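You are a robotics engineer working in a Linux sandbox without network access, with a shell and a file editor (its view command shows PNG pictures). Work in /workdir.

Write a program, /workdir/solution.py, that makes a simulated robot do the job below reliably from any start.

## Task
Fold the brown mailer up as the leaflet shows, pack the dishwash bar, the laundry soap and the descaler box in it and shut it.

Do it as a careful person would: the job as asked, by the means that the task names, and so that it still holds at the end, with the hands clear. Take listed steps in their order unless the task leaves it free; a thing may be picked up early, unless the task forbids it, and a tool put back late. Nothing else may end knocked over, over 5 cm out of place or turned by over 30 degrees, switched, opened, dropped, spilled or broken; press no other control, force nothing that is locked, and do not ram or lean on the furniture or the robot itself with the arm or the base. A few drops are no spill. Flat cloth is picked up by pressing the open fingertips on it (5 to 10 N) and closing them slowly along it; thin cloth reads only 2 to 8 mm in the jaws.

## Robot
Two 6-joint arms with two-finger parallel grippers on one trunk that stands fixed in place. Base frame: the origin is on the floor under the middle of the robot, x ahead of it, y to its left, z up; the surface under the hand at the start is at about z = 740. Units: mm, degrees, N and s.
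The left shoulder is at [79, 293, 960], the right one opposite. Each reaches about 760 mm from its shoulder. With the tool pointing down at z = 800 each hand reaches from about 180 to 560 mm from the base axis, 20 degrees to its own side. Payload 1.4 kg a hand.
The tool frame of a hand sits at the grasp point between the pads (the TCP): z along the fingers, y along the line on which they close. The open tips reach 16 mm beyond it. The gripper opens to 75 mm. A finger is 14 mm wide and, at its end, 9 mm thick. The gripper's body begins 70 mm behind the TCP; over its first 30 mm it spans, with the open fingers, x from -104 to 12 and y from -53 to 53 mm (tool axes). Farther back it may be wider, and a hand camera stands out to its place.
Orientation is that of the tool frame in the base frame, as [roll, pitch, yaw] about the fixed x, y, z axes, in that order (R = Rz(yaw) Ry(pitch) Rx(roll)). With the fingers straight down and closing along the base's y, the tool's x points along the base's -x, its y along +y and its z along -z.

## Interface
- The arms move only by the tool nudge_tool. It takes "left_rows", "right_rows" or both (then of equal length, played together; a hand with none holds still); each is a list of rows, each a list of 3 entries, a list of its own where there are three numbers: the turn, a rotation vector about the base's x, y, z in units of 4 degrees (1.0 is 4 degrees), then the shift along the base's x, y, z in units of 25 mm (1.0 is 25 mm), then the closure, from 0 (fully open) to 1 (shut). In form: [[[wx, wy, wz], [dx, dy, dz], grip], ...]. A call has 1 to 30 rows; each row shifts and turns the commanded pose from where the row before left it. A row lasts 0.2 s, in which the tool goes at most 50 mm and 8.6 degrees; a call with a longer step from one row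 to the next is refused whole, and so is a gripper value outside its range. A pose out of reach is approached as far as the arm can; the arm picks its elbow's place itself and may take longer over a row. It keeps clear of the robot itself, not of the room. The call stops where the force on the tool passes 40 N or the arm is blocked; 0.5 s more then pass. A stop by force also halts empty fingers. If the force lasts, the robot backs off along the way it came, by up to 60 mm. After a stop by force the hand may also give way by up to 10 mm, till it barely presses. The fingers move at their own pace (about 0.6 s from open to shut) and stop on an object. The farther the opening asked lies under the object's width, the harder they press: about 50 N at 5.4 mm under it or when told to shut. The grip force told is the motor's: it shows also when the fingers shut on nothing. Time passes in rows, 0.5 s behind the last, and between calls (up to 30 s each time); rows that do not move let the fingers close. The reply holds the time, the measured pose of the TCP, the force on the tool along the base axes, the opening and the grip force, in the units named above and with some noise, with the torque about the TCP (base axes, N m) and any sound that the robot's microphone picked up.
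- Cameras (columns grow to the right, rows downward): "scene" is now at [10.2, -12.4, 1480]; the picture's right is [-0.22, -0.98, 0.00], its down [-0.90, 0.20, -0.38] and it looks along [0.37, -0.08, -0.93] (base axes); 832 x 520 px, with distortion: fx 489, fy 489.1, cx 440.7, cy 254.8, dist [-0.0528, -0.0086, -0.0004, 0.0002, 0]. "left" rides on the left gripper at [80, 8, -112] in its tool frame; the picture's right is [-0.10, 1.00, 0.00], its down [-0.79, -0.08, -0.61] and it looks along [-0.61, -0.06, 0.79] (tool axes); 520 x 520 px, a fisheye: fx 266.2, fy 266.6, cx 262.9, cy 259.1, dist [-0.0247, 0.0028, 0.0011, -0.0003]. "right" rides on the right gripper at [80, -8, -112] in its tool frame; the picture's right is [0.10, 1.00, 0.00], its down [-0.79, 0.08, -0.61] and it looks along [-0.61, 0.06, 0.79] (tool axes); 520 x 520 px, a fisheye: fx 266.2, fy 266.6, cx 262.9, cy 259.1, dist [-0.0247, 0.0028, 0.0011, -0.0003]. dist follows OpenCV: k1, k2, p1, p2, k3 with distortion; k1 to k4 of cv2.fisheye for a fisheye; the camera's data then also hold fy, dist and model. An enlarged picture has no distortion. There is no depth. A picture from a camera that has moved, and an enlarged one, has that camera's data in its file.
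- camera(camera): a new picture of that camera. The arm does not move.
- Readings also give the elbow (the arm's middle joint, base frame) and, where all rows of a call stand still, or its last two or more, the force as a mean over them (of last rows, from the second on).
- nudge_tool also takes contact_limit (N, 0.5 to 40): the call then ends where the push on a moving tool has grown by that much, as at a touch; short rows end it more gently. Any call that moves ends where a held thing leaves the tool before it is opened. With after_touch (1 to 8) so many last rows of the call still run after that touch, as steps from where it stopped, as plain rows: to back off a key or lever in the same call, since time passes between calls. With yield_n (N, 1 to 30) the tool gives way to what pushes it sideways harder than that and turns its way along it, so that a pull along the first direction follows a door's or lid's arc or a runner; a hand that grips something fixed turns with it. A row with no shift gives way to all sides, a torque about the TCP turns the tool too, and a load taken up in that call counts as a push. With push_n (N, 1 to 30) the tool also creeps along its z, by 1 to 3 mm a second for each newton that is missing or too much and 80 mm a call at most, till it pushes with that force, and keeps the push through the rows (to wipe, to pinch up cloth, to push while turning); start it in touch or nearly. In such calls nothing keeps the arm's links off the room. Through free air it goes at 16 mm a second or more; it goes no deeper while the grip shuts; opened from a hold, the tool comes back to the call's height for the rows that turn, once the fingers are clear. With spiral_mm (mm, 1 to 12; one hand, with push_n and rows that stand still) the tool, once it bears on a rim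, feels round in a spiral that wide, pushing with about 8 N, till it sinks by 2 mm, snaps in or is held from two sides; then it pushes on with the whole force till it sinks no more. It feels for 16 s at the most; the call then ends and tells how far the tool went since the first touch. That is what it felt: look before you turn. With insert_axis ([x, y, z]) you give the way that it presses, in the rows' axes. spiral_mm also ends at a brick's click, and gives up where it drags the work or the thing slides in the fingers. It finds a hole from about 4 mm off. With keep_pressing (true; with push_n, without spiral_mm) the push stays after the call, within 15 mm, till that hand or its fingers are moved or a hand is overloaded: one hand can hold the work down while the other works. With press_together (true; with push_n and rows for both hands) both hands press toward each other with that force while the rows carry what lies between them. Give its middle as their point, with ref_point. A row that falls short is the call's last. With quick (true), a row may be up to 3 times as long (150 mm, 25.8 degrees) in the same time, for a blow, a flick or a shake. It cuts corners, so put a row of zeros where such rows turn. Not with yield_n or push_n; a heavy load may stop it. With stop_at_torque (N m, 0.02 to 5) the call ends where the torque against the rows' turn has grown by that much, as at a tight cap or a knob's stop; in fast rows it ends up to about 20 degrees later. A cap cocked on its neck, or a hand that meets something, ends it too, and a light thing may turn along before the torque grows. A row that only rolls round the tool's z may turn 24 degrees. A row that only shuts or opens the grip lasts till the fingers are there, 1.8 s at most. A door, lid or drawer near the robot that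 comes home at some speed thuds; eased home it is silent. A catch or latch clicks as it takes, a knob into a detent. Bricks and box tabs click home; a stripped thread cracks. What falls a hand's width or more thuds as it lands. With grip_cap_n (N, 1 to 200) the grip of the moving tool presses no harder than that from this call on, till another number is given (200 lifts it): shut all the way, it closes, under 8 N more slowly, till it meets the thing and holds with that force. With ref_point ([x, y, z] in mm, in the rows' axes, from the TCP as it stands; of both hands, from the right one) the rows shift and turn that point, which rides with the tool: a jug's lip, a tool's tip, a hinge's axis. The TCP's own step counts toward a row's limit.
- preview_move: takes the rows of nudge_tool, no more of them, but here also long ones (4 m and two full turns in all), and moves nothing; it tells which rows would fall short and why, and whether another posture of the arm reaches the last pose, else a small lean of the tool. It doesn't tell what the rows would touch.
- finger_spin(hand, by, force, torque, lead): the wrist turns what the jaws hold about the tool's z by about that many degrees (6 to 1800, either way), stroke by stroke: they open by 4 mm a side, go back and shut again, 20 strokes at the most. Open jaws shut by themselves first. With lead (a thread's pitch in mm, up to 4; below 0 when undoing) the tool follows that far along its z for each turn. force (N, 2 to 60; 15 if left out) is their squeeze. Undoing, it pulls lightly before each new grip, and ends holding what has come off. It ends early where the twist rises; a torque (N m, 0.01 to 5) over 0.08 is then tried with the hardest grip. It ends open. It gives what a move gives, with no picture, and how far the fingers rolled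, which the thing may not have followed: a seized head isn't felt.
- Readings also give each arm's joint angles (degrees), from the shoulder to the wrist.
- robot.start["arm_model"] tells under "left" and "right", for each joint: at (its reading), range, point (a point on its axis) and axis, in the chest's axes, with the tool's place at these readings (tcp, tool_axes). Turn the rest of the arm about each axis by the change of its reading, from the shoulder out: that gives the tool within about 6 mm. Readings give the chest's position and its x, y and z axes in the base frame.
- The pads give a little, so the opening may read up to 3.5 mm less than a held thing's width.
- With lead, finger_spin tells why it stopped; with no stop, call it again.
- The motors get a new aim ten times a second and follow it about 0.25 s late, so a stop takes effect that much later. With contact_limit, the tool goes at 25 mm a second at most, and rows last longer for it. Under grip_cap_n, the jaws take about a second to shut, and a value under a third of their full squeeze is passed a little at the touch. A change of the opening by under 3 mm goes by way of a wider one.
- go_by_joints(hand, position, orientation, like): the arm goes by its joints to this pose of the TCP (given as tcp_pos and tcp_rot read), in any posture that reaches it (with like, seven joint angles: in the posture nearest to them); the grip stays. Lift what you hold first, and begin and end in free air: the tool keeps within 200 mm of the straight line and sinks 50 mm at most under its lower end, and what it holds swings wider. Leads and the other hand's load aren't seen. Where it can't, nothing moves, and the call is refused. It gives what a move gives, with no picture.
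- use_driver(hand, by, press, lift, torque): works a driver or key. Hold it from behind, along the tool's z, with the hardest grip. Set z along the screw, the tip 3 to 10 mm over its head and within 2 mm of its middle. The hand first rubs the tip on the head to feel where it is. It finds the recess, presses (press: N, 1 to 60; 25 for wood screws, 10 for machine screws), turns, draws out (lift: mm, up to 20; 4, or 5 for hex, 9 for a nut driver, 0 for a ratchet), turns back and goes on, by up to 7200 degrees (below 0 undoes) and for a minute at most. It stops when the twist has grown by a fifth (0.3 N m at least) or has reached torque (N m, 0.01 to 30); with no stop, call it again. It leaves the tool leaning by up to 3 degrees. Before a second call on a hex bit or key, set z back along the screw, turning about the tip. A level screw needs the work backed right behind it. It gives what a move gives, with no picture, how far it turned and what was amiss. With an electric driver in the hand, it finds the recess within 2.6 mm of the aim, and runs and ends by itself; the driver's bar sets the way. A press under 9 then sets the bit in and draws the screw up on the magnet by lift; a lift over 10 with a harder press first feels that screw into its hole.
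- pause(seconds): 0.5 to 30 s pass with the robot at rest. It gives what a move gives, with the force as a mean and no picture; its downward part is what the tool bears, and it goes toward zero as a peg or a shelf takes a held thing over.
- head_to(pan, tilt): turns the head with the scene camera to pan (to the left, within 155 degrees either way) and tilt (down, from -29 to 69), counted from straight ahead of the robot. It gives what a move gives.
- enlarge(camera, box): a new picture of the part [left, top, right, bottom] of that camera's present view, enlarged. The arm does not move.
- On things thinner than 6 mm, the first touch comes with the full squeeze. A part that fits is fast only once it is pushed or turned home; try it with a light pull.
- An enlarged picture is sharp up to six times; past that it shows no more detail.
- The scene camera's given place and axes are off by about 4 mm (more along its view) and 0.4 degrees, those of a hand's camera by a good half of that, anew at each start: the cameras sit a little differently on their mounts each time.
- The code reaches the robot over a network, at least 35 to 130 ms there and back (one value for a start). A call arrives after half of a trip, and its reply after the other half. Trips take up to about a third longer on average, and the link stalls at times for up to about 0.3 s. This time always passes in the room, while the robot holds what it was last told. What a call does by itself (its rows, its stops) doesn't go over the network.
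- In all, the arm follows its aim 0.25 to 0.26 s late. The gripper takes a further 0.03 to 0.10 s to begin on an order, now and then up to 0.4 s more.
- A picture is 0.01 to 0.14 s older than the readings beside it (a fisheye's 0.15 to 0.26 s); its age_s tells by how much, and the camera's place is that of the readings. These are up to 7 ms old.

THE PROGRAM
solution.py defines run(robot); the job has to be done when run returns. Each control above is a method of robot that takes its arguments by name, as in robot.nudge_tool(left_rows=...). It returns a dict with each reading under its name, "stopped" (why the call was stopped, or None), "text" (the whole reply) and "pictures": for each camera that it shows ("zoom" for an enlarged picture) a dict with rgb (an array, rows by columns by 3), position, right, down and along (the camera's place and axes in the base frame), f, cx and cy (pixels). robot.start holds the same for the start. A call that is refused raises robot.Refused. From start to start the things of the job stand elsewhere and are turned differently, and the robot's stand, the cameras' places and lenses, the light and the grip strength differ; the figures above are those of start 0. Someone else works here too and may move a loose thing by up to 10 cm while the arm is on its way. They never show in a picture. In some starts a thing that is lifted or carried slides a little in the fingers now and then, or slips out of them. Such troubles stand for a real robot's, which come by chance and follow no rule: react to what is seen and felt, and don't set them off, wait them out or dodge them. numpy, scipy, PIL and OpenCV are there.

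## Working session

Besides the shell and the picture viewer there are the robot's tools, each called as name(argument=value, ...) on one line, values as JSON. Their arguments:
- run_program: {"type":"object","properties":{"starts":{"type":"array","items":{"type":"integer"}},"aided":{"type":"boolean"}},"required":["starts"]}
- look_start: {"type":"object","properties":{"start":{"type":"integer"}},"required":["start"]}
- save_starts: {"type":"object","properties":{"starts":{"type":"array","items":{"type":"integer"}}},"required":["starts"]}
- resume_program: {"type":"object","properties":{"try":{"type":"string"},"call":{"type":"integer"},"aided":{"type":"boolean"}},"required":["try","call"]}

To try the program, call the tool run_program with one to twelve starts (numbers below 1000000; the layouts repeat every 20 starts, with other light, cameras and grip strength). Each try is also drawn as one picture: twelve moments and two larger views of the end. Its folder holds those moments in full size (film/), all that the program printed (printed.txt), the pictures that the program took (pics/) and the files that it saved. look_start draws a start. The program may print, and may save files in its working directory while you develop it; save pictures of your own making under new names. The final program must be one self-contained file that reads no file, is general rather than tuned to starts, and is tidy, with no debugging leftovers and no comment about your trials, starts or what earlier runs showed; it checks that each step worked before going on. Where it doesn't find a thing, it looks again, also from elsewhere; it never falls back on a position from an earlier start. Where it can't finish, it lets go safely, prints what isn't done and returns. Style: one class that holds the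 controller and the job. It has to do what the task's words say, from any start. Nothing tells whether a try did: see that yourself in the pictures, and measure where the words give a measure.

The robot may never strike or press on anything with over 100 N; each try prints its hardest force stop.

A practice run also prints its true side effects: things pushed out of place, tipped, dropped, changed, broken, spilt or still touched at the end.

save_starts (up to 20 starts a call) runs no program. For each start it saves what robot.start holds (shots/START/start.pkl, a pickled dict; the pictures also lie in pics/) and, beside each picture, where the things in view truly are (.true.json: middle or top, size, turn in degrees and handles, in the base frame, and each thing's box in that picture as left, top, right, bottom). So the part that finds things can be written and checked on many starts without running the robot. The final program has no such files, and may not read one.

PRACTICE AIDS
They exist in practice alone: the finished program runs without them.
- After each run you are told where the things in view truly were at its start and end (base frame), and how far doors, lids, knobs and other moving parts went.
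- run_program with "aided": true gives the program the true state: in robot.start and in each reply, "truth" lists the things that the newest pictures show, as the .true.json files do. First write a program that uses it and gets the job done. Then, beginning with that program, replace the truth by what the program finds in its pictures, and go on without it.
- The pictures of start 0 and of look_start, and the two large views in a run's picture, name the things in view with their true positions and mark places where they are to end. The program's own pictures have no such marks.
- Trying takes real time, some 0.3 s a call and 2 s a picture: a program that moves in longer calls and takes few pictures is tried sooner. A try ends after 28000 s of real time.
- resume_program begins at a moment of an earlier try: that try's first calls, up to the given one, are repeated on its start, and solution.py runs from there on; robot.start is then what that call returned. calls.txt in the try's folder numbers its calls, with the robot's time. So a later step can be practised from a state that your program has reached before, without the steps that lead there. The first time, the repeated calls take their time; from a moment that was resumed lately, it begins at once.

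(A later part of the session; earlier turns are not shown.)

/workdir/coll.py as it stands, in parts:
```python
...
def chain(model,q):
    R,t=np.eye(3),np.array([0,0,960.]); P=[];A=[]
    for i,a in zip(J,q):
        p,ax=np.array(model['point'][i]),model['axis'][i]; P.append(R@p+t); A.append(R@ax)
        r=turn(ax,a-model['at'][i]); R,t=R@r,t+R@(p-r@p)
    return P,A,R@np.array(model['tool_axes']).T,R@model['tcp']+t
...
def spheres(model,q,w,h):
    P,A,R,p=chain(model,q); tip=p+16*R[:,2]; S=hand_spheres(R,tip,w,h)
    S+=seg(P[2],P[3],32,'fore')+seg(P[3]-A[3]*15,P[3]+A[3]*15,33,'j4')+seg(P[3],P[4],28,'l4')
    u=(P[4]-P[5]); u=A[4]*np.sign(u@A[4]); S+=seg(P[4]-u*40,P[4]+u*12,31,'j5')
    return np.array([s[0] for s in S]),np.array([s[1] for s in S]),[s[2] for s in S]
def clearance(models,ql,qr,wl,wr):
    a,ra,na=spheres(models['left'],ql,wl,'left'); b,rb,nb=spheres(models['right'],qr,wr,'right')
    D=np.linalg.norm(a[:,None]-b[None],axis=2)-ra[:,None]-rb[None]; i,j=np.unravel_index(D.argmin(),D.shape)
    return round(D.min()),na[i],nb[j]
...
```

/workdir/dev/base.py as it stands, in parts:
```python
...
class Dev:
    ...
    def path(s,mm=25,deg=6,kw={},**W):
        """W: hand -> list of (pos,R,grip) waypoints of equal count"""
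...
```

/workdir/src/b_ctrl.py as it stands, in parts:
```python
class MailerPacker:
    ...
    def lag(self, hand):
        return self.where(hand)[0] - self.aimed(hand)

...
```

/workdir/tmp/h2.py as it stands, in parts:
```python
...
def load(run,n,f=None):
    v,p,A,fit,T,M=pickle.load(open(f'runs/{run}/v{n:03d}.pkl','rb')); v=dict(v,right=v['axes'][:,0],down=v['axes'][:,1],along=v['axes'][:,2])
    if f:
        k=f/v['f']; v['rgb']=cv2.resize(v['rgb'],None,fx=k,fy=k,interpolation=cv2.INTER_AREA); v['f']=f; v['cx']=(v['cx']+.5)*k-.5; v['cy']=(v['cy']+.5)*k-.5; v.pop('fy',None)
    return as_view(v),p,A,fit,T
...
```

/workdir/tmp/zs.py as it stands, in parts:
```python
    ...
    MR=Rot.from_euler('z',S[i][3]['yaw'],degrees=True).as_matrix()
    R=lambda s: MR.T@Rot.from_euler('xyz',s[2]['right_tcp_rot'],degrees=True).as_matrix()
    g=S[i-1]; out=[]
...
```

```bash
cd /workdir && cat coll.py; sed -n 40,100p dry.py; ls runs/*/log.pkl | wc -l; ls -d runs/12[0-9]* | tr '\n' ' '
```

```text
import numpy as np
from scipy.spatial.transform import Rotation as Rot
J=[0,1,3,4,5,6]
def turn(a,d): a=np.array(a,float); return Rot.from_rotvec(a/np.linalg.norm(a)*d,degrees=True).as_matrix()
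def chain(model,q):
    R,t=np.eye(3),np.array([0,0,960.]); P=[];A=[]
    for i,a in zip(J,q):
        p,ax=np.array(model['point'][i]),model['axis'][i]; P.append(R@p+t); A.append(R@ax)
        r=turn(ax,a-model['at'][i]); R,t=R@r,t+R@(p-r@p)
    return P,A,R@np.array(model['tool_axes']).T,R@model['tcp']+t
def seg(a,b,r,name,n=None):
    n=n or max(2,int(np.linalg.norm(b-a)/8)+1); return [(a+(b-a)*f,r,name) for f in np.linspace(0,1,n)]
def hand_spheres(R,tip,w,h):
    T=lambda x,y,z: tip+R@np.array([x,y,-z]); S=[]
    S+=seg(T(-46,0,110),T(-46,0,200),29,'cyl')
    b=40+13*w/75
    for x in (-92,-70,-46,-22,0): S+=seg(T(x,-b+13,93),T(x,b-13,93),13,'body')
    sy=8 if h=='left' else -8
    S+=seg(T(84,sy,138),T(84,sy,138),20,'cam',1)+seg(T(-20,0,150),T(70,sy,148),9,'arm')
    for s in(-1,1):
        S+=seg(T(1,s*(w/2+2),3),T(0,s*(w/2+4),28),4,'fin')+seg(T(0,s*(w/2+4),28),T(-4,s*(w/2+12),68),8,'fin')+seg(T(-12,s*(w/2+3),18),T(-88,s*(w/2+12),72),6,'slant')
    return S
def spheres(model,q,w,h):
    P,A,R,p=chain(model,q); tip=p+16*R[:,2]; S=hand_spheres(R,tip,w,h)
    S+=seg(P[2],P[3],32,'fore')+seg(P[3]-A[3]*15,P[3]+A[3]*15,33,'j4')+seg(P[3],P[4],28,'l4')
    u=(P[4]-P[5]); u=A[4]*np.sign(u@A[4]); S+=seg(P[4]-u*40,P[4]+u*12,31,'j5')
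    return np.array([s[0] for s in S]),np.array([s[1] for s in S]),[s[2] for s in S]
def clearance(models,ql,qr,wl,wr):
    a,ra,na=spheres(models['left'],ql,wl,'left'); b,rb,nb=spheres(models['right'],qr,wr,'right')
    D=np.linalg.norm(a[:,None]-b[None],axis=2)-ra[:,None]-rb[None]; i,j=np.unravel_index(D.argmin(),D.shape)
    return round(D.min()),na[i],nb[j]
if __name__=='__main__':
    import pickle,glob
    M=pickle.load(open('shots/14/start.pkl','rb'))['arm_model']
    for f in sorted(glob.glob('runs/*/log.pkl')):
        L=pickle.load(open(f,'rb')); best=(999,)
        for e in L:
            i,r=e[0],e[-1]
            if not isinstance(r,dict) or 'left_joint angles' not in r: continue
            q=[np.array(r[h+'_joint angles'])[J] for h in('left','right')]
            if np.linalg.norm(np.array(r['left_tcp_pos'])-r['right_tcp_pos'])>330: continue
            c=clearance(M,*q,r['left_gripper_width'],r['right_gripper_width'])
            if 'meet the other' in r.get('text',''): print(f[5:16],i,'MEET',c)
            elif c<best: best=c+(i,)
        if best[0]<25: print(f[5:16],'free',best)
    def view_of(s,*a): Dry.me=s
    def take_product(s,n): Dry.w=G['PRODUCTS'][n][1]; return super().take_product(n)
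    def hold_front_wall(s,*a): Dry.w=8.; return super().hold_front_wall(*a)
    w=8.
    def look(s,*a,**k): return True
    def move(s,paths,step=45.,**o):
        A=s.__dict__.setdefault('cmd',{h:(s.inverse(h,s.aim[h])[0],s.grip[h]) for h in s.aim}); worst=(999,)
        for k,st in enumerate(zip(*paths.values())):
            for h,w in zip(paths,st):
                w=G['Way'](*w); f=None if w.force is None else s.mailer_pose()[0]@w.force
                A[h]=(s.inverse(h,s.offset_pose(h,s.to_base(h,w.tips,w.axes),-1,f))[0],A[h][1] if w.grip is None else w.grip)
            worst=min(worst,coll.clearance(S['arm_model'],A['left'][0],A['right'][0],75*(1-A['left'][1]),75*(1-A['right'][1]))+(k,))
        if worst[0]<LIMIT: print('   DRY aims near',worst,[f.name for f in traceback.extract_stack() if f.name not in('<module>','main','go','move','attempt')])
        return super().move({h:[G['Way'](*w)._replace(force=None) for w in p] for h,p in paths.items()},step,**o)
    def send(s,poses,*a,**k):
        if traceback.extract_stack()[-2].name!='move': s.__dict__.pop('cmd',None)
        return super().send(poses,*a,**k)
    def press(s,h,f,seconds=1,*a,**k): assert seconds<=6 and 1<=f<=30,(f,seconds)
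    def inspect(s,*o):
        s.park('left','right')
    def shot(s,*a,**k): pass
    def a(s,n): return 80.
    def note(s,*a): pass
    def mark(s,n): pass
    def lag(s,h): return s.where(h)[0]
    def touch_down(s,h,p,a,depth=9): s.go(h,(p,a)); return p[2]
    def find_mailer(s): s.state[18:]=TRUE['brown mailer']
    def seek_products(s):
        s.park('left','right')
        for n in G['PRODUCTS']: s.products.setdefault(n,(np.array([*TRUE[n][:2],752.]),TRUE[n][2]))
        return []
    def release(s):
        R,t=s.mailer_pose(); s.products[s.carried[0]]=(R@s.where('left')[0]+t,s.state[20]+90); super().release(); Dry.w=8.
    def slide_product(s,n,d): print('   slide',n,s.products[n][0],d,s.product_hold(n)[2:]); super().slide_product(n,d)
    def find_fingertips(s,*a): return True
    def absorb(s,*a): return {}
    def attempt(s,step,goal,least):
        try: step()
        except RuntimeError as e: print('   GAVE UP',s.tag,e,[f.name+str(f.lineno) for f in traceback.extract_tb(e.__traceback__)[1:]])
        s.park('left','right'); s.angles.update(goal); 'tuck' in goal and s.inspect_lid()
import json,glob
if __name__!='__main__': pass
elif G['SAVED']:
  for key,b in G['SAVED'].items():
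    f=Fake(); d=Dry(f,b); f.d=d; d.key=key; d.aim={h:d.read_pose(h) for h in d.aim}; print('dry',key); G['main'](d)
else:
  for k in map(int,sys.argv[2:]):
    TRUE={}; S=pickle.load(open(f'/workdir/shots/{k}/start.pkl','rb')); print('start',k)
    for fn in glob.glob(f'/workdir/shots/{k}/pics/*.true.json'):
        D=json.load(open(fn))
        for t in (D if isinstance(D,list) else D.get('things',D)): TRUE[t['name']]=t['centre'][:2]+[t['yaw']] if 'centre' in t and 'yaw' in t else None
    f=Fake(); d=Dry(f); f.d=d; d.key=None
    try: G['main'](d)
    except RuntimeError as e: print('GAVE UP',e,[f.name for f in traceback.extract_tb(e.__traceback__)[1:]])
217
runs/120_start20 runs/120_start21 runs/120_start22 runs/120_start24 runs/120_start28 runs/120_start30 runs/120_start32 runs/120_start39 runs/121_start23 runs/121_start25 runs/121_start29 runs/121_start36 runs/121_start37 runs/121_start59 runs/122_start37 runs/123_start25 runs/124_start26 runs/124_start27 runs/124_start31 runs/124_start33 runs/124_start34 runs/124_start35 runs/124_start38 runs/124_start57 runs/125_start100 runs/125_start101 runs/125_start102 runs/125_start103 runs/125_start104 runs/125_start105 runs/125_start106 runs/125_start107 runs/125_start108 runs/125_start109 runs/126_start104 runs/127_start44 runs/127_start50 runs/127_start51 runs/127_start52 runs/127_start53 runs/127_start54 runs/127_start55 runs/127_start56 runs/128_start44 runs/128_start50 runs/128_start51 runs/128_start52 runs/128_start53 runs/128_start54 runs/129_start44 runs/129_start53 
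```

```bash
cd /workdir && cat > tmp/lagscan.py <<'E'
import pickle,glob,numpy as np,sys,re
np.set_printoptions(precision=0,suppress=True,linewidth=220)
rows=[]
for f in sorted(glob.glob('runs/1[0-3]*/log.pkl')):
    try: L=pickle.load(open(f,'rb'))
    except Exception as e: continue
    for k,(i,tag,r) in enumerate(L):
        W=r.get('where')
        if not W or r.get('stopped'): continue
        for h in ('left','right'):
            j=r[h+'_joint angles']
            if j[3]<50:
                d=W[h][0]-W[h][1]
                rows.append((f[5:-8],i,h,j[3],j[1],W[h][0][2],np.linalg.norm(d),np.linalg.norm(r[h+'_contact_force']),d,np.array(r[h+'_tcp_pos']),np.array(j),np.array(r[('left' if h=='right' else 'right')+'_tcp_pos'])))
pickle.dump(rows,open('tmp/lag.pkl','wb'))
print(len(rows))
free=[r for r in rows if r[5]>60]
for lo in range(0,50,3):
    x=np.array([r[6] for r in free if lo<=r[3]<lo+3])
    if len(x): print(lo,len(x),np.percentile(x,[50,90,100]))
for r in free:
    if r[3]<40 and r[6]>10: print(*r[:6],'%.0f F%.0f'%r[6:8],*r[8:])
E
python3 tmp/lagscan.py | cut -c1-220 | head -70
```

```text
1961
12 1 [0. 0. 0.]
15 5 [0. 0. 0.]
21 1 [0. 0. 0.]
24 2 [0. 0. 0.]
30 7 [ 9. 17. 26.]
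33 26 [ 5.  7. 35.]
36 120 [3. 5. 6.]
39 197 [2. 4. 8.]
42 255 [ 2.  4. 39.]
45 351 [ 2.  4. 32.]
48 323 [ 3.  4. 12.]
104_start14 232 left 34.6 63.6 104.74856973202243 35 F1 [ 4. 17. 31.] [349. -87. 864.] [ 48.  64.   0.  35.  82.  63. -52.] [ 272. -403.  880.]
128_start53 597 left 30.7 57.0 163.61824208590576 11 F5 [5. 9. 4.] [ 336. -117.  930.] [54. 57.  0. 31. 79. 90. 28.] [ 270. -480. 1000.]
137_start5009 102 right 31.1 68.6 75.29543889704155 26 F6 [ 6. 26. -2.] [ 538. -264.  833.] [  6.  69.   0.  31.  79.  91. -14.] [ 356. -222.  752.]
```

```bash
cd /workdir && cat > tmp/cl.py <<'E'
import sys; sys.path.insert(0,'.')
import coll,pickle,numpy as np,glob
np.set_printoptions(precision=0,suppress=True,linewidth=220)
M=pickle.load(open('shots/14/start.pkl','rb'))['arm_model']
L=pickle.load(open(sorted(glob.glob('runs/'+sys.argv[1]+'*'))[0]+'/log.pkl','rb'))
for i,tag,r in L:
    if int(sys.argv[2])<=i<=int(sys.argv[3]) and 'left_tcp_pos' in r:
        q=[np.array(r[h+'_joint angles'])[coll.J] for h in('left','right')]
        print(i,coll.clearance(M,*q,r['left_gripper_width'],r['right_gripper_width']),'Lwrist',*coll.chain(M['left'],q[0])[0][3:5],'Rel',*coll.chain(M['right'],q[1])[0][2:4])
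E
python3 tmp/cl.py 137_start5009 99 106; python3 - <<'E'
import pickle,glob,numpy as np,sys
sys.path.insert(0,'/workdir'); import coll
np.set_printoptions(precision=0,suppress=True,linewidth=220)
M=pickle.load(open('/workdir/shots/14/start.pkl','rb'))['arm_model']
print(M['right']['range'])
import re
for d in sorted(glob.glob('/workdir/runs/12[0-9]*')+glob.glob('/workdir/runs/137*')):
    try: L=pickle.load(open(d+'/log.pkl','rb')); N=open(d+'/notes.txt').read()
    except: continue
    a=re.search(r'MARK wl (\d+)',N); b=re.search(r'MARK z (\d+)',N)
    if not a: continue
    a=int(a[1]); b=int(b[1]) if b else 999
    best=(999,); j4=99; lag=0
    for i,tag,r in L:
        if a<i<b and 'left_tcp_pos' in r:
            q=[np.array(r[h+'_joint angles'])[coll.J] for h in('left','right')]
            best=min(best,coll.clearance(M,*q,r['left_gripper_width'],r['right_gripper_width'])+(i-a,)); j4=min(j4,q[1][2])
    m=re.search(r'look %d scene .* M (\S+)'%a,N)
    print(d[14:],m and m[1],best,j4)
E
```

```text
99 (180, 'j5', 'fore') Lwrist [ 276. -136.  971.] [ 308. -199.  927.] Rel [ 270. -326. 1142.] [ 520. -357. 1150.]
100 (182, 'j5', 'body') Lwrist [ 279. -132.  970.] [ 311. -194.  923.] Rel [ 270. -326. 1142.] [ 520. -357. 1150.]
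101 (183, 'j5', 'body') Lwrist [ 279. -133.  967.] [ 310. -194.  920.] Rel [ 270. -326. 1142.] [ 520. -357. 1150.]
102 (85, 'j5', 'fore') Lwrist [ 279. -133.  967.] [ 310. -194.  920.] Rel [ 324. -273. 1056.] [ 575. -247. 1074.]
104 (56, 'j5', 'fore') Lwrist [ 267. -139.  969.] [ 296. -201.  920.] Rel [ 343. -309.  978.] [ 595. -318.  998.]
105 (53, 'j5', 'fore') Lwrist [ 269. -139.  970.] [ 299. -201.  922.] Rel [ 343. -309.  974.] [ 594. -317. 1000.]
106 (71, 'j5', 'fore') Lwrist [ 257. -115. 1023.] [ 286. -177.  974.] Rel [ 343. -309.  977.] [ 594. -318. 1000.]
[[-148.0, 173.0], [-88.0, 118.0], [0.0, 0.0], [2.0, 175.0], [-88.0, 88.0], [2.0, 178.0], [-118.0, 118.0]]
120_start20 301,-142,-65 (74, 'body', 'body', 19) 46.1
120_start21 311,-156,-61 (66, 'body', 'body', 19) 36.5
120_start22 319,-100,-62 (65, 'j5', 'body', 18) 51.6
120_start24 315,-162,-59 (63, 'j5', 'body', 20) 49.9
120_start28 312,-99,-62 (72, 'body', 'body', 19) 51.7
120_start30 318,-98,-59 (45, 'body', 'body', 19) 48.8
120_start32 324,-137,-65 (58, 'j5', 'body', 20) 41.2
120_start39 323,-183,-64 (86, 'j5', 'cam', 17) 52.2
121_start23 313,-82,-61 (54, 'j5', 'body', 22) 45.4
121_start25 310,-196,-57 (67, 'body', 'body', 20) 43.6
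121_start29 321,-218,-70 (61, 'j5', 'body', 21) 51.2
121_start36 309,-81,-63 (66, 'body', 'body', 18) 47.0
121_start37 322,-182,-66 (53, 'body', 'body', 30) 39.2
121_start59 321,-186,-64 (83, 'j5', 'cam', 17) 53.9
124_start26 316,-105,-65 (48, 'j5', 'body', 19) 46.9
124_start27 304,-151,-65 (60, 'j5', 'body', 20) 53.0
124_start31 322,-137,-63 (60, 'body', 'body', 20) 45.8
124_start33 320,-106,-64 (50, 'body', 'body', 19) 44.6
124_start34 322,-130,-64 (52, 'body', 'body', 21) 50.0
124_start35 320,-91,-61 (53, 'j5', 'body', 19) 53.3
124_start38 311,-99,-61 (70, 'j5', 'body', 19) 44.6
124_start57 321,-185,-66 (54, 'body', 'body', 19) 48.3
128_start44 314,-156,-61 (69, 'j5', 'cam', 17) 44.2
128_start50 317,-96,-59 (44, 'body', 'body', 19) 52.0
128_start51 323,-136,-63 (65, 'body', 'body', 18) 43.9
128_start52 325,-136,-66 (62, 'j5', 'body', 19) 47.4
128_start53 326,-104,-64 (43, 'body', 'body', 19) 38.2
128_start54 316,-131,-65 (67, 'j5', 'body', 19) 37.9
129_start44 316,-157,-58 (8, 'j5', 'fore', 15) 0.4
129_start53 321,-107,-66 (57, 'body', 'body', 20) 47.7
137_start10019 324,-182,-63 (79, 'body', 'body', 18) 51.0
137_start5009 324,-227,-71 (53, 'j5', 'fore', 11) 0.7
```

```bash
cd /workdir && python3 - <<'E'
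import pickle,glob,numpy as np
np.set_printoptions(precision=0,suppress=True,linewidth=250)
for f in sorted(glob.glob('runs/1[0-3]*/log.pkl')):
    try: L=[e for e in pickle.load(open(f,'rb')) if 'left_tcp_pos' in e[2]]
    except: continue
    for h in ('left','right'):
        ks=[k for k,e in enumerate(L) if e[2][h+'_joint angles'][3]<28]
        if ks:
            k=ks[0]; print(f[5:-8],h)
            for i,tag,r in L[k-2:k+2]:
                W=r.get('where',{}).get(h,(0,0)); o='left' if h=='right' else 'right'
                print('  ',i,r['t'],np.array(r[h+'_tcp_pos']),np.array(r[h+'_joint angles']),'F',np.array(r[h+'_contact_force']),'M',r[h+'_moment'],'tip',W[0],'aim',W[1],'other',np.array(r[o+'_tcp_pos']),(r['stopped'] or '')[10:70])
E
```

```text
104_start14 left
   231 383.2 [331. -79. 832.] [ 51.  48.   0.  69.  55.  68. -50.] F [ 2. -1.  0.] M [0.09, -0.04, 0.02] tip [-58. -52.  74.] aim [-60. -67.  46.] other [ 272. -403.  879.] 
   232 384.2 [349. -87. 864.] [ 48.  64.   0.  35.  82.  63. -52.] F [-0.  1. -0.] M [0.09, -0.06, -0.02] tip [-54. -35. 105.] aim [-58. -52.  74.] other [ 272. -403.  880.] 
   233 385.6 [351. -88. 867.] [ 48.  67.   0.  27.  87.  62. -53.] F [ 0. -0.  0.] M [0.01, 0.01, -0.01] tip [-53. -33. 108.] aim [-53. -33. 108.] other [ 272. -403.  880.] 
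114_start4 left
   576 828.6 [563. 176. 821.] [ 15.  66.   0.  37.  78. 107. 101.] F [-4.  1.  0.] M [-0.01, -0.03, 0.02] tip [-316.   82.   64.] aim [-315.   82.   63.] other [ 269. -479. 1000.] 
   577 829.6 [563. 176. 821.] [ 15.  66.   0.  37.  78. 107. 101.] F [-1. -0.  0.] M [0.03, -0.07, 0.0] tip [-316.   83.   64.] aim [-316.   82.   64.] other [ 269. -479. 1000.] 
   578 830.9 [560. 165. 862.] [ 16.  68.   0.  25.  88. 107. 102.] F [-3.  1.  0.] M [-0.01, -0.03, 0.01] tip [-305.   85.  104.] aim [-305.   85.  104.] other [ 269. -479. 1000.] 
   579 831.9 [556. 165. 906.] [ 16.  48.   0.  53.  70. 108. 102.] F [ 6. -2.  1.] M [0.01, -0.01, -0.01] tip [-303.   83.  148.] aim [-305.   85.  150.] other [ 269. -479. 1000.] 
116_start1 left
129_start44 right
   129 175.5 [ 508. -263.  908.] [  7.  50.   0.  49.  77.  90. -21.] F [-2. -0.  0.] M [-0.02, -0.02, -0.01] tip 0 aim 0 other [ 342. -158.  757.] 
   130 176.8 [ 514. -152.  838.] [19. 66.  0. 35. 77. 91. -9.] F [-4. -2. -1.] M [0.05, 0.0, 0.01] tip [ 99. 159.  80.] aim [ 98. 154.  78.] other [ 342. -157.  757.] 
   132 178.7 [ 531. -198.  746.] [ 14.  87.   0.  14.  82.  91. -12.] F [-5. -5.  1.] M [0.11, -0.32, -0.03] tip 0 aim 0 other [ 345. -165.  765.]  row 2 (left hand): the force on the tool passed its limit a
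   133 180.6 [ 524. -194.  743.] [ 14.  91.   0.   8.  85.  91. -12.] F [-3. -1. -4.] M [0.0, 0.1, -0.02] tip 0 aim 0 other [ 348. -166.  766.]  row 7 (left hand): the arm was blocked (hand on something o
137_start5009 right
   101 148.5 [ 496. -373.  908.] [ -7.  46.   0.  56.  74.  90. -27.] F [-2.  1.  0.] M [0.0, -0.01, 0.01] tip 0 aim 0 other [ 356. -222.  752.] 
   102 149.8 [ 538. -264.  833.] [  6.  69.   0.  31.  79.  91. -14.] F [-6. -2. -2.] M [0.04, -0.42, -0.05] tip [104. 180.  75.] aim [ 98. 154.  78.] other [ 356. -222.  752.] 
   104 151.6 [ 554. -331.  758.] [ -2.  86.   0.  13.  80.  92. -14.] F [ 4. -3. 15.] M [0.47, 0.0, -0.07] tip [169. 140.  -3.] aim [169. 140.  -3.] other [ 354. -234.  761.]  row 2 (left hand): the force on the tool passed its limit a
   105 152.4 [ 554. -330.  760.] [ -2.  87.   0.  11.  82.  91. -14.] F [-1. -0. -1.] M [0.02, 0.03, 0.02] tip [168. 140.  -1.] aim [169. 140.  -3.] other [ 357. -233.  762.] 
```

```bash
cd /workdir && cat > tmp/cl2.py <<'E'
import pickle,glob,numpy as np,sys,re
sys.path.insert(0,'/workdir'); import coll
np.set_printoptions(precision=0,suppress=True,linewidth=220)
M=pickle.load(open('/workdir/shots/14/start.pkl','rb'))['arm_model']
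def c2(r):
    q=[np.array(r[h+'_joint angles'])[coll.J] for h in('left','right')]
    a,ra,na=coll.spheres(M['left'],q[0],0,'left'); P=coll.chain(M['right'],q[1])[0]
    out=[]
    for S in (coll.seg(P[1],P[2],32,'up'),coll.seg(P[2],P[3],32,'fore')):
        b=np.array([s[0] for s in S]); D=np.linalg.norm(a[:,None]-b[None],axis=2)-ra[:,None]-32; i,j=np.unravel_index(D.argmin(),D.shape); out.append((round(D.min()),na[i],S[0][2],round(j/len(S),2)))
    return min(out)
if __name__=='__main__':
  R=[]
  for d in sorted(glob.glob('/workdir/runs/1[1-3][0-9]*')):
    try: L=pickle.load(open(d+'/log.pkl','rb')); N=open(d+'/notes.txt').read()
    except: continue
    a=re.search(r'MARK wl (\d+)',N); b=re.search(r'MARK z (\d+)',N)
    if not a: continue
    a=int(a[1]); b=int(b[1]) if b else 999
    X=[(i,r) for i,tag,r in L if a<i<min(b,a+25) and 'left_tcp_pos' in r and r['right_gripper_width']>50 and r['left_tcp_pos'][2]<775]
    m=re.search(r'look %d scene .* M (\S+)'%a,N)
    if X: R.append((c2(X[0][1]),d[14:],m and m[1],[(c2(r)[0],r['right_joint angles'][3],round(np.linalg.norm(np.subtract(*r['where']['right']))) if 'where' in r else None) for i,r in X[:2]],np.array(X[0][1]['right_tcp_rot'])))
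  for r in sorted(R,key=lambda r:r[0])[:24]: print(*r)
E
python3 tmp/cl2.py; python3 -c "
import pickle,numpy as np
np.set_printoptions(precision=1,suppress=True)
M=pickle.load(open('/workdir/shots/14/start.pkl','rb'))['arm_model']['right']
for k,v in M.items(): print(k,np.array(v))"
```

```text
(70, 'j5', 'up', np.float64(0.68)) 114_start1 312,-161,-61 [(70, 36.7, 2), (57, 44.4, 1)] [-178.   -4. -154.]
(73, 'j5', 'up', np.float64(0.68)) 120_start21 311,-156,-61 [(73, 36.5, 2), (60, 43.8, 3)] [-178.   -4. -154.]
(73, 'j5', 'up', np.float64(0.71)) 132_start61 314,-157,-61 [(73, 37.9, 3), (60, 46.4, 2)] [-178.   -4. -154.]
(74, 'j5', 'up', np.float64(0.68)) 117_start5 314,-190,-57 [(74, 39.9, 4), (62, 48.7, 3)] [ 178.   -2. -148.]
(75, 'j5', 'up', np.float64(0.62)) 121_start25 310,-196,-57 [(75, 43.6, 3), (61, 51.0, 2)] [ 178.   -3. -148.]
(75, 'j5', 'up', np.float64(0.68)) 133_start61 311,-155,-61 [(75, 39.0, 3), (63, 46.6, 3)] [-178.   -4. -155.]
(76, 'j5', 'up', np.float64(0.79)) 137_start5009 324,-227,-71 [(76, 31.1, 26), (46, 13.3, 0)] [-179.    1. -160.]
(77, 'j5', 'up', np.float64(0.68)) 131_start61 313,-156,-60 [(77, 42.3, 3), (59, 48.0, 3)] [-178.   -4. -153.]
(77, 'j5', 'up', np.float64(0.71)) 121_start37 322,-182,-66 [(77, 39.2, 3), (66, 48.4, 4)] [-177.   -0. -153.]
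(78, 'j5', 'up', np.float64(0.68)) 130_start61 313,-155,-61 [(78, 41.7, 1), (62, 47.9, 1)] [-178.   -4. -154.]
(79, 'j5', 'up', np.float64(0.74)) 129_start44 316,-157,-58 [(79, 34.9, 6), (37, 13.8, None)] [-179.    2. -152.]
(81, 'j5', 'up', np.float64(0.68)) 133_start41 311,-155,-61 [(81, 43.2, 2), (65, 49.0, 1)] [-178.   -4. -154.]
(82, 'j5', 'up', np.float64(0.71)) 114_start4 313,-178,-60 [(82, 40.8, 3), (64, 45.7, 1)] [-179.    1. -153.]
(83, 'j5', 'up', np.float64(0.65)) 131_start65 314,-188,-56 [(83, 46.8, 4), (67, 52.1, 4)] [ 178.   -2. -147.]
(84, 'j5', 'up', np.float64(0.68)) 119_start17 320,-190,-66 [(84, 46.6, 1), (65, 50.9, 1)] [-178.   -0. -153.]
(85, 'j5', 'up', np.float64(0.62)) 113_start1 305,-162,-64 [(85, 45.5, 1), (71, 51.5, 2)] [-178.   -4. -157.]
(86, 'j5', 'up', np.float64(0.62)) 117_start19 326,-187,-63 [(86, 46.6, 3), (71, 51.3, 4)] [ 177.   -1. -154.]
(89, 'j5', 'up', np.float64(0.68)) 124_start57 321,-185,-66 [(89, 48.3, 1), (70, 53.2, 2)] [-178.   -0. -153.]
(90, 'j5', 'up', np.float64(0.68)) 131_start64 313,-181,-60 [(90, 46.8, 4), (72, 51.6, 1)] [-180.    1. -154.]
(96, 'j5', 'up', np.float64(0.59)) 120_start39 323,-183,-64 [(96, 52.2, 2), (81, 57.2, 2)] [ 177.   -1. -155.]
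(96, 'j5', 'up', np.float64(0.71)) 119_start11 322,-144,-61 [(96, 44.7, 3), (76, 48.4, 3)] [ 180.   -1. -152.]
(97, 'j5', 'up', np.float64(0.59)) 121_start59 321,-186,-64 [(97, 53.9, 3), (78, 56.3, 3)] [ 177.   -1. -155.]
(97, 'j5', 'up', np.float64(0.62)) 137_start10019 324,-182,-63 [(97, 51.0, 4), (81, 56.2, 5)] [ 177.   -1. -154.]
(98, 'j5', 'up', np.float64(0.71)) 118_start11 321,-143,-62 [(98, 44.2, 2), (78, 48.1, 2)] [ 180.   -1. -153.]
at [35.1 22.9  0.  83.  73.8 90.1 34.9]
range [[-148.  173.]
 [ -88.  118.]
 [   0.    0.]
 [   2.  175.]
 [ -88.   88.]
 [   2.  178.]
 [-118.  118.]]
point [[  60.  -300.   -40.9]
 [  76.3 -288.5    0. ]
 [  76.3 -288.5    0. ]
 [ 160.6 -229.3  243.1]
 [ 366.8  -84.3  233.5]
 [ 399.5  -61.4  159.8]
 [ 367.3  -84.   124.2]]
axis [[ 0.   0.   1. ]
 [-0.6  0.8  0. ]
 [ 0.   0.   0. ]
 [-0.6  0.8  0. ]
 [-0.6  0.8  0. ]
 [-0.8 -0.6 -0. ]
 [ 0.   0.  -1. ]]
slides [False False False False False False False]
tcp [324.  -83.9  -7. ]
tool_axes [[-1. -0. -0.]
 [-0.  1.  0.]
 [ 0.  0. -1.]]
```

```bash
cd /workdir && cat > tmp/j4.py <<'E'
import pickle,glob,numpy as np,sys,re,collections
S=collections.defaultdict(list); B=collections.Counter(); n=0
for d in sorted(sum((glob.glob('/workdir/runs/'+p) for p in sys.argv[1:]),[])):
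    try: L=pickle.load(open(d+'/log.pkl','rb')); N=open(d+'/notes.txt').read()
    except: continue
    marks=[(int(b),a) for a,b in re.findall(r'MARK (\w+) (\d+)',N)]; n+=1
    for t,h,x in re.findall(r'BENT \d+ (\w*) (\w+) (\d+)',N): B[t,h]+=1
    m=collections.defaultdict(lambda:99)
    for i,tag,r in L:
        if 'left_tcp_pos' not in r: continue
        t=next((a for b,a in marks if i<=b),'end')
        for h in('left','right'): m[t,h]=min(m[t,h],r[h+'_joint angles'][3])
    for k,v in m.items(): S[k].append(v)
print(n,B)
for k,v in S.items():
    if min(v)<45: print(k,len(v),sorted(v)[:12])
E
python3 tmp/j4.py '12[0-9]*' '13[0-37]*'; cat src/d_pack.py
```

```text
56 Counter({('', 'left'): 4, ('z', 'right'): 2})
('ready', 'left') 32 [33.8, 35.9, 36.3, 37.0, 37.6, 37.8, 37.9, 38.0, 39.2, 40.1, 40.6, 40.6]
('ready', 'right') 32 [36.3, 37.0, 50.5, 55.8, 57.4, 64.5, 66.2, 82.9, 83.2, 84.2, 84.4, 85.2]
('wr', 'left') 46 [30.1, 34.5, 34.8, 35.6, 36.1, 36.4, 36.5, 37.0, 37.5, 37.6, 39.8, 40.4]
('wr', 'right') 46 [34.7, 36.7, 38.2, 38.8, 38.9, 39.7, 39.8, 40.2, 40.2, 40.3, 40.3, 40.5]
('wl', 'left') 46 [36.4, 54.1, 54.9, 56.0, 56.5, 56.6, 57.7, 59.9, 59.9, 60.7, 62.1, 62.9]
('wl', 'right') 46 [34.2, 35.8, 38.0, 38.6, 38.8, 38.9, 39.2, 39.4, 39.4, 39.5, 39.5, 39.6]
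('z', 'right') 43 [36.5, 37.9, 37.9, 38.2, 39.0, 40.6, 41.2, 41.6, 41.7, 42.3, 43.2, 43.6]
('lfe', 'left') 43 [34.4, 34.6, 35.0, 35.5, 37.1, 37.2, 38.1, 38.8, 38.8, 39.5, 39.8, 40.4]
('lbe', 'left') 43 [39.9, 40.0, 40.3, 40.5, 40.9, 41.5, 41.5, 41.6, 42.0, 43.3, 43.5, 43.6]
('rfe', 'left') 43 [35.5, 43.6, 43.8, 44.3, 47.5, 52.1, 53.2, 57.4, 57.8, 58.0, 59.3, 59.5]
('rbe', 'left') 42 [42.0, 42.5, 46.5, 48.0, 52.5, 52.8, 52.8, 55.7, 56.6, 58.6, 59.6, 60.2]
('right', 'left') 40 [37.1, 37.3, 37.8, 38.6, 39.2, 41.7, 42.4, 42.9, 43.8, 43.9, 44.0, 44.7]
('packed', 'left') 30 [32.8, 37.1, 37.4, 38.1, 38.7, 42.1, 42.7, 43.4, 45.3, 45.4, 45.8, 46.1]
('shut', 'left') 30 [33.2, 35.6, 35.7, 35.8, 36.6, 37.1, 37.5, 38.6, 38.7, 38.8, 38.8, 39.2]
('end', 'left') 20 [30.7, 40.1, 41.1, 41.3, 45.2, 46.4, 47.7, 49.9, 54.8, 56.9, 57.6, 57.7]
('end', 'right') 20 [0.4, 0.7, 37.9, 37.9, 38.8, 39.2, 40.1, 44.3, 45.0, 46.6, 47.9, 48.3]

    # Packing

    def local(self, place):
        """A point of the base frame in the mailer's frame."""
        axes, origin = self.mailer_pose()
        return axes.T @ (place - origin)

    def seek_products(self):
        """Finds the products with the scene camera, if need be from several sides and with the left hand's.

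        Gives the names of those that do not show.
        """
        self.park(*HANDS)
        missing = list(PRODUCTS)

        def seek(camera):
            view = self.view_of(camera)
            for name in missing[:]:
                found = find_product(view, name, (450, 50), 420)
                if found:
                    self.products[name] = found
                    missing.remove(name)

        seek("scene")
        for pan, tilt in ((25, 56), (5, 66), (-35, 56)):
            if missing:
                self.reading = self.robot.head_to(pan=pan, tilt=tilt)
                seek("scene")
                self.reading = self.robot.head_to(pan=-8, tilt=60)
        for x in (0, -150, -300):
            if missing:
                place = np.array([x, -20, 160.0])
                self.travel("left", place, self.leaning("left", [place], attitude()), 0.0, 160)
                seek("left")
        return missing

    def in_box(self, name):
        """Whether a product was in the box when it was last seen."""
        return name in self.products and (np.abs(self.local(self.products[name][0])[:2]) < [85, 50]).all()

    def stands(self, name):
        """Whether a product has fallen onto its long edge."""
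        return self.products[name][0][2] > TABLE_Z + 18

    def product_hold(self, name):
        """How to take a product: the tips' place, the tool's axes, its lean along the product and across it."""
        place, angle = self.products[name]
        tips = self.local(place) * [1, 1, 0] + 7.5 * UP
        off_robot = turn(self.mailer_pose()[0][1], np.interp(place[0], [230, 260], [12, 0]))
        holds = []
        for spin in angle - self.state[20] + np.array([-90, 90]):
            for lean in (18, 28, 38):
                axes = off_robot @ attitude(spin, lean, spin + 90)
                toward_shelf = (self.mailer_pose()[0] @ axes[:, 0])[1] > 0.3
                if toward_shelf and lean > 18:      # the camera would dip to the height of what stands there
                    continue
                try:
                    extra = self.lean_for("left", [(tips, axes), (tips + 45 * UP, axes)], heading(spin))
                except RuntimeError:
                    continue
                tilt, detour = angle_between(extra, np.eye(3)), angle_between(axes, self.where("left")[1])
                cost = tilt + lean / 4 + 6 * (toward_shelf and place[1] > 230) + 7 * (detour > 150)
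                holds.append((cost, extra @ axes, lean, tilt))
        if not holds:
            raise RuntimeError(f"the {name} is out of reach")
        return (tips, *min(holds, key=lambda hold: hold[0])[1:])

    def gaps(self, name):
        """The direction across a product, and the room for a finger behind it and ahead of it."""
        place, angle = self.products[name]
        across, steps = heading(angle + 90), np.arange(61.0)
        room = np.full(2, steps[-1])
        obstacles = [(*self.products[other], PRODUCTS[other][:2]) for other in set(self.products) - {name}]
        for middle, turned, size in obstacles + [(self.mailer_pose()[1], self.state[20], BOX_BERTH)]:
            for side, sense in enumerate((-1, 1)):
                lane = (place - middle + np.outer(sense * (steps + PRODUCTS[name].width / 2), across)
                        + np.outer([-18, 0, 18], heading(angle))[:, None])
                taken = (np.abs(lane @ turn(UP, turned))[..., :2] < np.array(size) / 2).all(2).any(0)
                room[side] = np.min(steps[taken], initial=room[side])
        return self.mailer_pose()[0].T @ across, room

    def shift_needed(self, name):
        """How a product has to be slid before it can be grasped: off its edge, off its neighbour, or nearer."""
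        tips, _, _, tilt = self.product_hold(name)
        across, (behind, ahead) = self.gaps(name)
        if self.stands(name):
            return across * (45 if ahead > behind else -45)
        if min(behind, ahead) < 18:
            return across * np.clip((ahead - behind) / 2, -20, 20)
        if tilt > 11:
            sense = np.sign(across @ self.from_shoulder("left", tips))
            return -sense * across * np.clip((behind if sense > 0 else ahead) - 20, 0, 50)
        return np.zeros(3)

    def slide_product(self, name, shift):
        """Slides a product, or tips it over, under the shut fingertips, pressing so lightly that its tray stays."""
        tips, axes, _, _ = self.product_hold(name)
        top = tips + (PRODUCTS[name].width - 4 if self.stands(name) else 13) * UP
        self.go("left", (*self.where("left"), 1.0))
        self.go("left", (top + 30 * UP, axes, 1.0), (top + 12 * UP, axes), step=25)
        top[2] = self.touch_down("left", top, axes, 9)
        force = 2 * shift / np.linalg.norm(shift) - 5 * UP
        self.go("left", Way(top, axes, force=-5 * UP), Way(top + shift, axes, force=force), step=10); self.note('slid', 'left')
        self.go("left", self.where("left"), (top + shift + 35 * UP, axes), step=25)
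        self.products[name] = (self.products[name][0] + self.mailer_pose()[0] @ shift, self.products[name][1])

    def take_product(self, name):
        """Picks a product up across its width."""
        self.frame, misses = {}, 0
        for _ in range(8):
            tips, axes, lean, tilt = self.product_hold(name)
            hover = 70 if self.stands(name) or (np.abs(tips[:2]) < np.array(BOX_BERTH) / 2 + 60).all() else 45
            over = tips + (hover + tilt) * UP
            self.travel("left", over, self.leaning("left", [over], axes), 0.0,
                        130 if np.linalg.norm(self.where("left")[0] - tips) > 130 else hover)
            before, view = self.products[name][0], self.view_of("left")
            found = {other: find_product(view, other, place, 150, other == name)
                     for other, (place, _) in self.products.items()}
            self.products.update({other: seen for other, seen in found.items() if seen}); self.note('seen %s %d %s' % (found[name], tilt, self.gaps(name)[1]), 'left')
            if found[name] is None:
                if name in self.seek_products():
                    break
                continue
            if np.linalg.norm(found[name][0] - before) > 20 or angle_between(axes, self.product_hold(name)[1]) > 30:
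                continue
            shift = self.shift_needed(name)
            if np.linalg.norm(shift) > 4:
                self.slide_product(name, shift)
                continue
            if self.close_on(name):
                return
            misses += 1
            if misses > 2:
                break
        raise RuntimeError(f"the {name} could not be taken")

    def close_on(self, name):
        """Lowers the fingers on both sides of a product and lifts it; False if it does not come along."""
        tips, axes, lean, _ = self.product_hold(name)
        across, room = self.gaps(name)
        play = np.clip((room - 10) / 2, 3, 10)
        tips, grip = tips + across * (play[1] - play[0]) / 2, 1 - (PRODUCTS[name].width + play.sum()) / 75
        self.follow("left", [Way(tips + 22 * UP, axes, grip)], near=3)
        tips[:2] = self.aimed("left")[:2]
        tips[2] += 33 * abs(axes[2, 1])
        self.go("left", (tips + 4 * UP, axes), step=12)
        height = self.touch_down("left", tips - 4 * UP, axes, 8)
        if height < tips[2] + 7:
            tips[2] = height + 2.5 - 10 * abs(axes[2, 1])
            self.go("left", (tips, axes))
            self.go("left", (tips, axes, 1.0), grip_cap_n=30); self.note('took', 'left')
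            self.go("left", (tips + 40 * UP, axes), step=20)
            if self.holds(name):
                self.carried = (name, lean)
                return True
            self.go("left", (tips + 20 * UP, axes), (tips + 20 * UP, axes, grip), grip_cap_n=200)
        self.go("left", (tips + 45 * UP, axes))
        return False

    def holds(self, name):
        return abs(self.reading["left_gripper_width"] - PRODUCTS[name].width) < 6

    def free_slot(self, name):
        """The place across the box, as far right as may be, that leaves a finger room beside the other products."""
        slots = np.arange(SLOTS[0], SLOTS[1] - 1, -1.0)
        room = np.full(len(slots), FINGER_ROOM)
        for other in filter(self.in_box, set(PRODUCTS) - {name}):
            place, angle = self.products[other]
            span = np.abs(heading(angle - self.state[20])[:2]) @ PRODUCTS[other][:2]
            room = np.minimum(room, np.abs(slots - self.local(place)[0]) - (span + PRODUCTS[name].width) / 2)
        return slots[room.argmax()]

    def lay_in(self):
        """Lays the carried product in the box, the hand leaning away from the nearer side wall."""
        name, lean = self.carried
        x = self.free_slot(name)
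        axes = turn([0, 1, 0], -x / 6) @ attitude(0, lean)
        spot = np.array([x, -3, 6 + abs(x) / 16])
        self.travel("left", spot + 95 * UP, axes, None, 110)
        self.look("left", slack=40); self.note('over', 'left')
        if not self.holds(name):      # it has slipped out, and is looked for anew
            self.release(); self.note('! slipped', 'left')
            return
        self.follow("left", [Way(spot + 62 * UP, axes)], near=2.5)
        spot[:2] = self.aimed("left")[:2]
        self.go("left", (spot + 14 * UP, axes), step=18)
        spot[2] = self.touch_down("left", spot + 4 * UP, axes, 18) + 1.5
        self.go("left", (spot, axes), (spot + [max(0, -58 - x), 0, 0], axes), step=12); self.note('down', 'left')
        self.release()

    def release(self):
        self.go("left", (*self.where("left"), 1 - (PRODUCTS[self.carried[0]].width + 5) / 75), grip_cap_n=200)
        self.carried = None
        self.rise("left", 110)

    def put_back(self):
        """Sets the carried product down where it was taken from."""
        tips, axes, _, _ = self.product_hold(self.carried[0])
        self.travel("left", tips + 20 * UP, axes, None, 130)
        self.touch_down("left", tips + 4 * UP, axes, 18)
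        self.release()

    def awkwardness(self, name):
        """Whether a product lies far out, and whether it lies close beside another."""
        return self.product_hold(name)[3] > 11, self.gaps(name)[1].min() < 18

    def pack(self):
        """Lays the loose products in the box, those that are easy to get at first, until all are seen in it."""
        for _ in range(8):
            if not self.carried:
                missing = self.seek_products(); self.note('lie ' + ' '.join(I([*self.local(p)[:2], (a - self.state[20]) % 180]) for p, a in self.products.values()))
                loose = [name for name in PRODUCTS if not self.in_box(name)]
                if not loose:
                    return
                shown = [name for name in loose if name not in missing]
                if not shown:
                    raise RuntimeError(f"the {loose[0]} is not found")
                self.take_product(min(shown, key=self.awkwardness))
            self.lay_in()
        raise RuntimeError("the products do not stay in the box")

    # Shutting

    def hold_front_wall(self, x, lean=20):
        """Grasps the front wall with the left hand; gives the tips' place and the tool's axes."""
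        def place(angle):
            return hinge("front", x, {})[0] + 44 * swing(np.array([0, -1, 0]), UP, angle)[0]

        axes = self.leaning("left", [place(80), place(80) + 60 * UP], attitude(-90, lean, 0))
        self.travel("left", place(80) + 55 * UP, axes, 0.4)
        self.look("left", loose={"front": 6})
        axes = turn([1, 0, 0], 90 - self.angles["front"]) @ axes
        return self.grasp("left", place(self.angles["front"]), axes, "front wall"), axes

    def raise_lid(self):
        """Swings the lid up and forward with a finger under its right edge."""
        self.go("left", Way(*self.hold_front_wall(-30), None, -8 * UP))
        axes = attitude(0, 50, 180)

        def way(angle, x=76, force=2.0):
            root, out, up = hinge("lid", x, self.angles)
            direction, onward = swing(out, up, angle)
            return Way(root + 95 * direction - 9 * onward, axes, 1.0, force * onward)

        first = self.angles["lid"] - 20
        self.travel("right", way(first, 150).tips + 60 * UP, axes, 1.0, 150)
        self.look("right", loose={"lid": 8})
        self.go("right", way(first, 150, 0), way(first, 76, 0), step=25); self.note('under', 'right')
        self.go("right", *map(way, np.linspace(first, 14, 8)[1:]), step=25); self.note('lid', 'right')
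        self.reading = self.robot.pause(seconds=5)
        self.go("right", way(-10, 76, 0), way(-30, 76, 0), way(-30, 150, 0), step=25); self.note('rest', 'right')
        self.let_go("left")
        self.angles["lid"] = -3.0

    def on_tuck(self, lid, tuck, x, depth, outside=0.0):
        """A point that far from the tuck's crease and outside it, and the tuck's axes, at these angles."""
        axes, origin = panel_frames({**self.angles, "lid": lid, "tuck": tuck})["tuck"]
        return origin + axes @ [x, 258.5 + depth, -outside], axes

    def bend_tuck(self):
        """Grasps the upright tuck and tilts it well past square, while the left hand holds the box."""
        def way(lid, tuck, grip=None, depth=32, push=0.0):
            tips, axes = self.on_tuck(lid, tuck, 64, depth)
            tool = axes @ turn([1, 0, 0], -90) @ attitude(90, -9, 0)
            return Way(tips, tool, grip, push * swing(heading(90), UP, -lid)[0])

        self.go("left", Way(*self.hold_front_wall(-62, 45), None, np.array([0, -2, -8])))
        self.travel("right", *way(self.angles["lid"], 12, 0.3, 70)[:3], 258)
        self.look("right", loose={"lid": 6, "tuck": 6})
        self.grasp("right", *way(self.angles["lid"], 5)[:2], "tuck")
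        for lid, tuck in ((-8, 25), (-14, 50), (-22, 75), (-30, 100), (-40, 120)):
            self.go("right", way(lid, tuck, push=3), step=20); self.note('bend', 'right')
        self.reading = self.robot.pause(seconds=4)
        self.go("right", way(-25, 100), way(-10, 80), way(2, 68), step=20); self.note('bent', 'right')
        self.go("right", way(2, 68, 0.6), way(-5, 64, 0.6, 85), way(0, 30, 0.6, 90)); self.note('left', 'right')
        self.park("right")
        self.let_go("left")
        self.angles.update({"lid": -10.0, "tuck": 66.0})

    def tuck_in(self):
        """Steers the tuck, and with it the lid, behind the front wall with the nearer finger."""
        tool = turn([0, 1, 0], -20) @ attitude(-90, 24, 90)

        def way(lid, tuck, outside=1.5, force=0.0):
            point, axes = self.on_tuck(lid, tuck, 0, 35, outside)
            return pad_way(point, tool, heading(90), 55, force * axes[:, 2])

        lid, tuck = self.angles["lid"], self.angles["tuck"]
        tool = self.lean_for("left", [way(lid, tuck, 30), way(66, 106)], np.array([1, 0, 0])) @ tool
        self.travel("left", *way(lid, tuck, 30)[:3], 250)
        self.look("left", loose={"lid": 6, "tuck": 6})
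        lid, tuck = self.angles["lid"], self.angles["tuck"]
        self.go("left", way(lid, tuck, 12), way(lid, tuck), step=15); self.note('on', 'left')
        shares = np.linspace(0.1, 1, 10)
        ways = [way(lid + share * (48 - lid), tuck + share**0.5 * (86 - tuck), force=1.5) for share in shares]
        self.follow("left", ways, 2, 15, 4, (0, 1, 1))
        stop, axes = np.array([0, 72, 0.0]), turn([0, 1, 0], 28) @ attitude(90, 17, 270)
        self.travel("right", stop + [0, 16, 80], axes, 1.0, 150)
        self.go("right", (stop + [0, 14, 14], axes), (stop + 12 * UP, axes), step=25)
        stop[2] = self.touch_down("right", stop, axes)
        self.go("right", Way(stop, axes, None, np.array([0, -4, -12])), step=12); self.note('stop', 'right')
        ways = [way(lid, tuck, force=3)
                for lid, tuck in ((51, 95), (55, 103), (60, 109), (65, 111), (70, 109), (75, 105))]
        self.follow("left", ways, 1, 10, 2.5, (0, 1, 1))

    def shut_lid(self):
        """Puts the tuck in and, before that can spring out, presses the lid home with the farther finger."""
        def way(lid, above=2.0, force=0.0):
            axes, origin = panel_frames({**self.angles, "lid": lid})["lid"]
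            tool = turn([0, 1, 0], -20) @ attitude(-90, np.interp(lid, [77, 91], [22, 8]), 90)
            push = force * (axes[:, 2] - 0.3 * heading(90))
            return pad_way(origin + axes @ [0, 210, -above], tool, heading(-90), 75, push)

        if self.angles["lid"] < 69:
            self.tuck_in()
        else:
            self.travel("left", *way(self.angles["lid"], 20)[:3], 150)
            self.look("left")
        self.go("left", way(77, 2, 6), way(81, 2, 6), step=10); self.note('shut', 'left')
        tips, axes = self.where("right")
        if tips[2] < 50:
            self.go("right", (tips - 130 * axes[:, 2], axes), ([190, 90, 165], axes))
        for lid, force in ((88, 6), (94, 8), (95, 13)):
            self.go("left", way(lid, 2, force), step=10); self.note('shut', 'left')
        self.press("left", 15, 6, np.array([0, -0.3, -1]))
        self.reading = self.robot.pause(seconds=10); self.note('shut', 'left')
        self.rise("left", 110); self.note('free', 'left')
        self.angles.update({"lid": 94.0, "tuck": 86.0})
```

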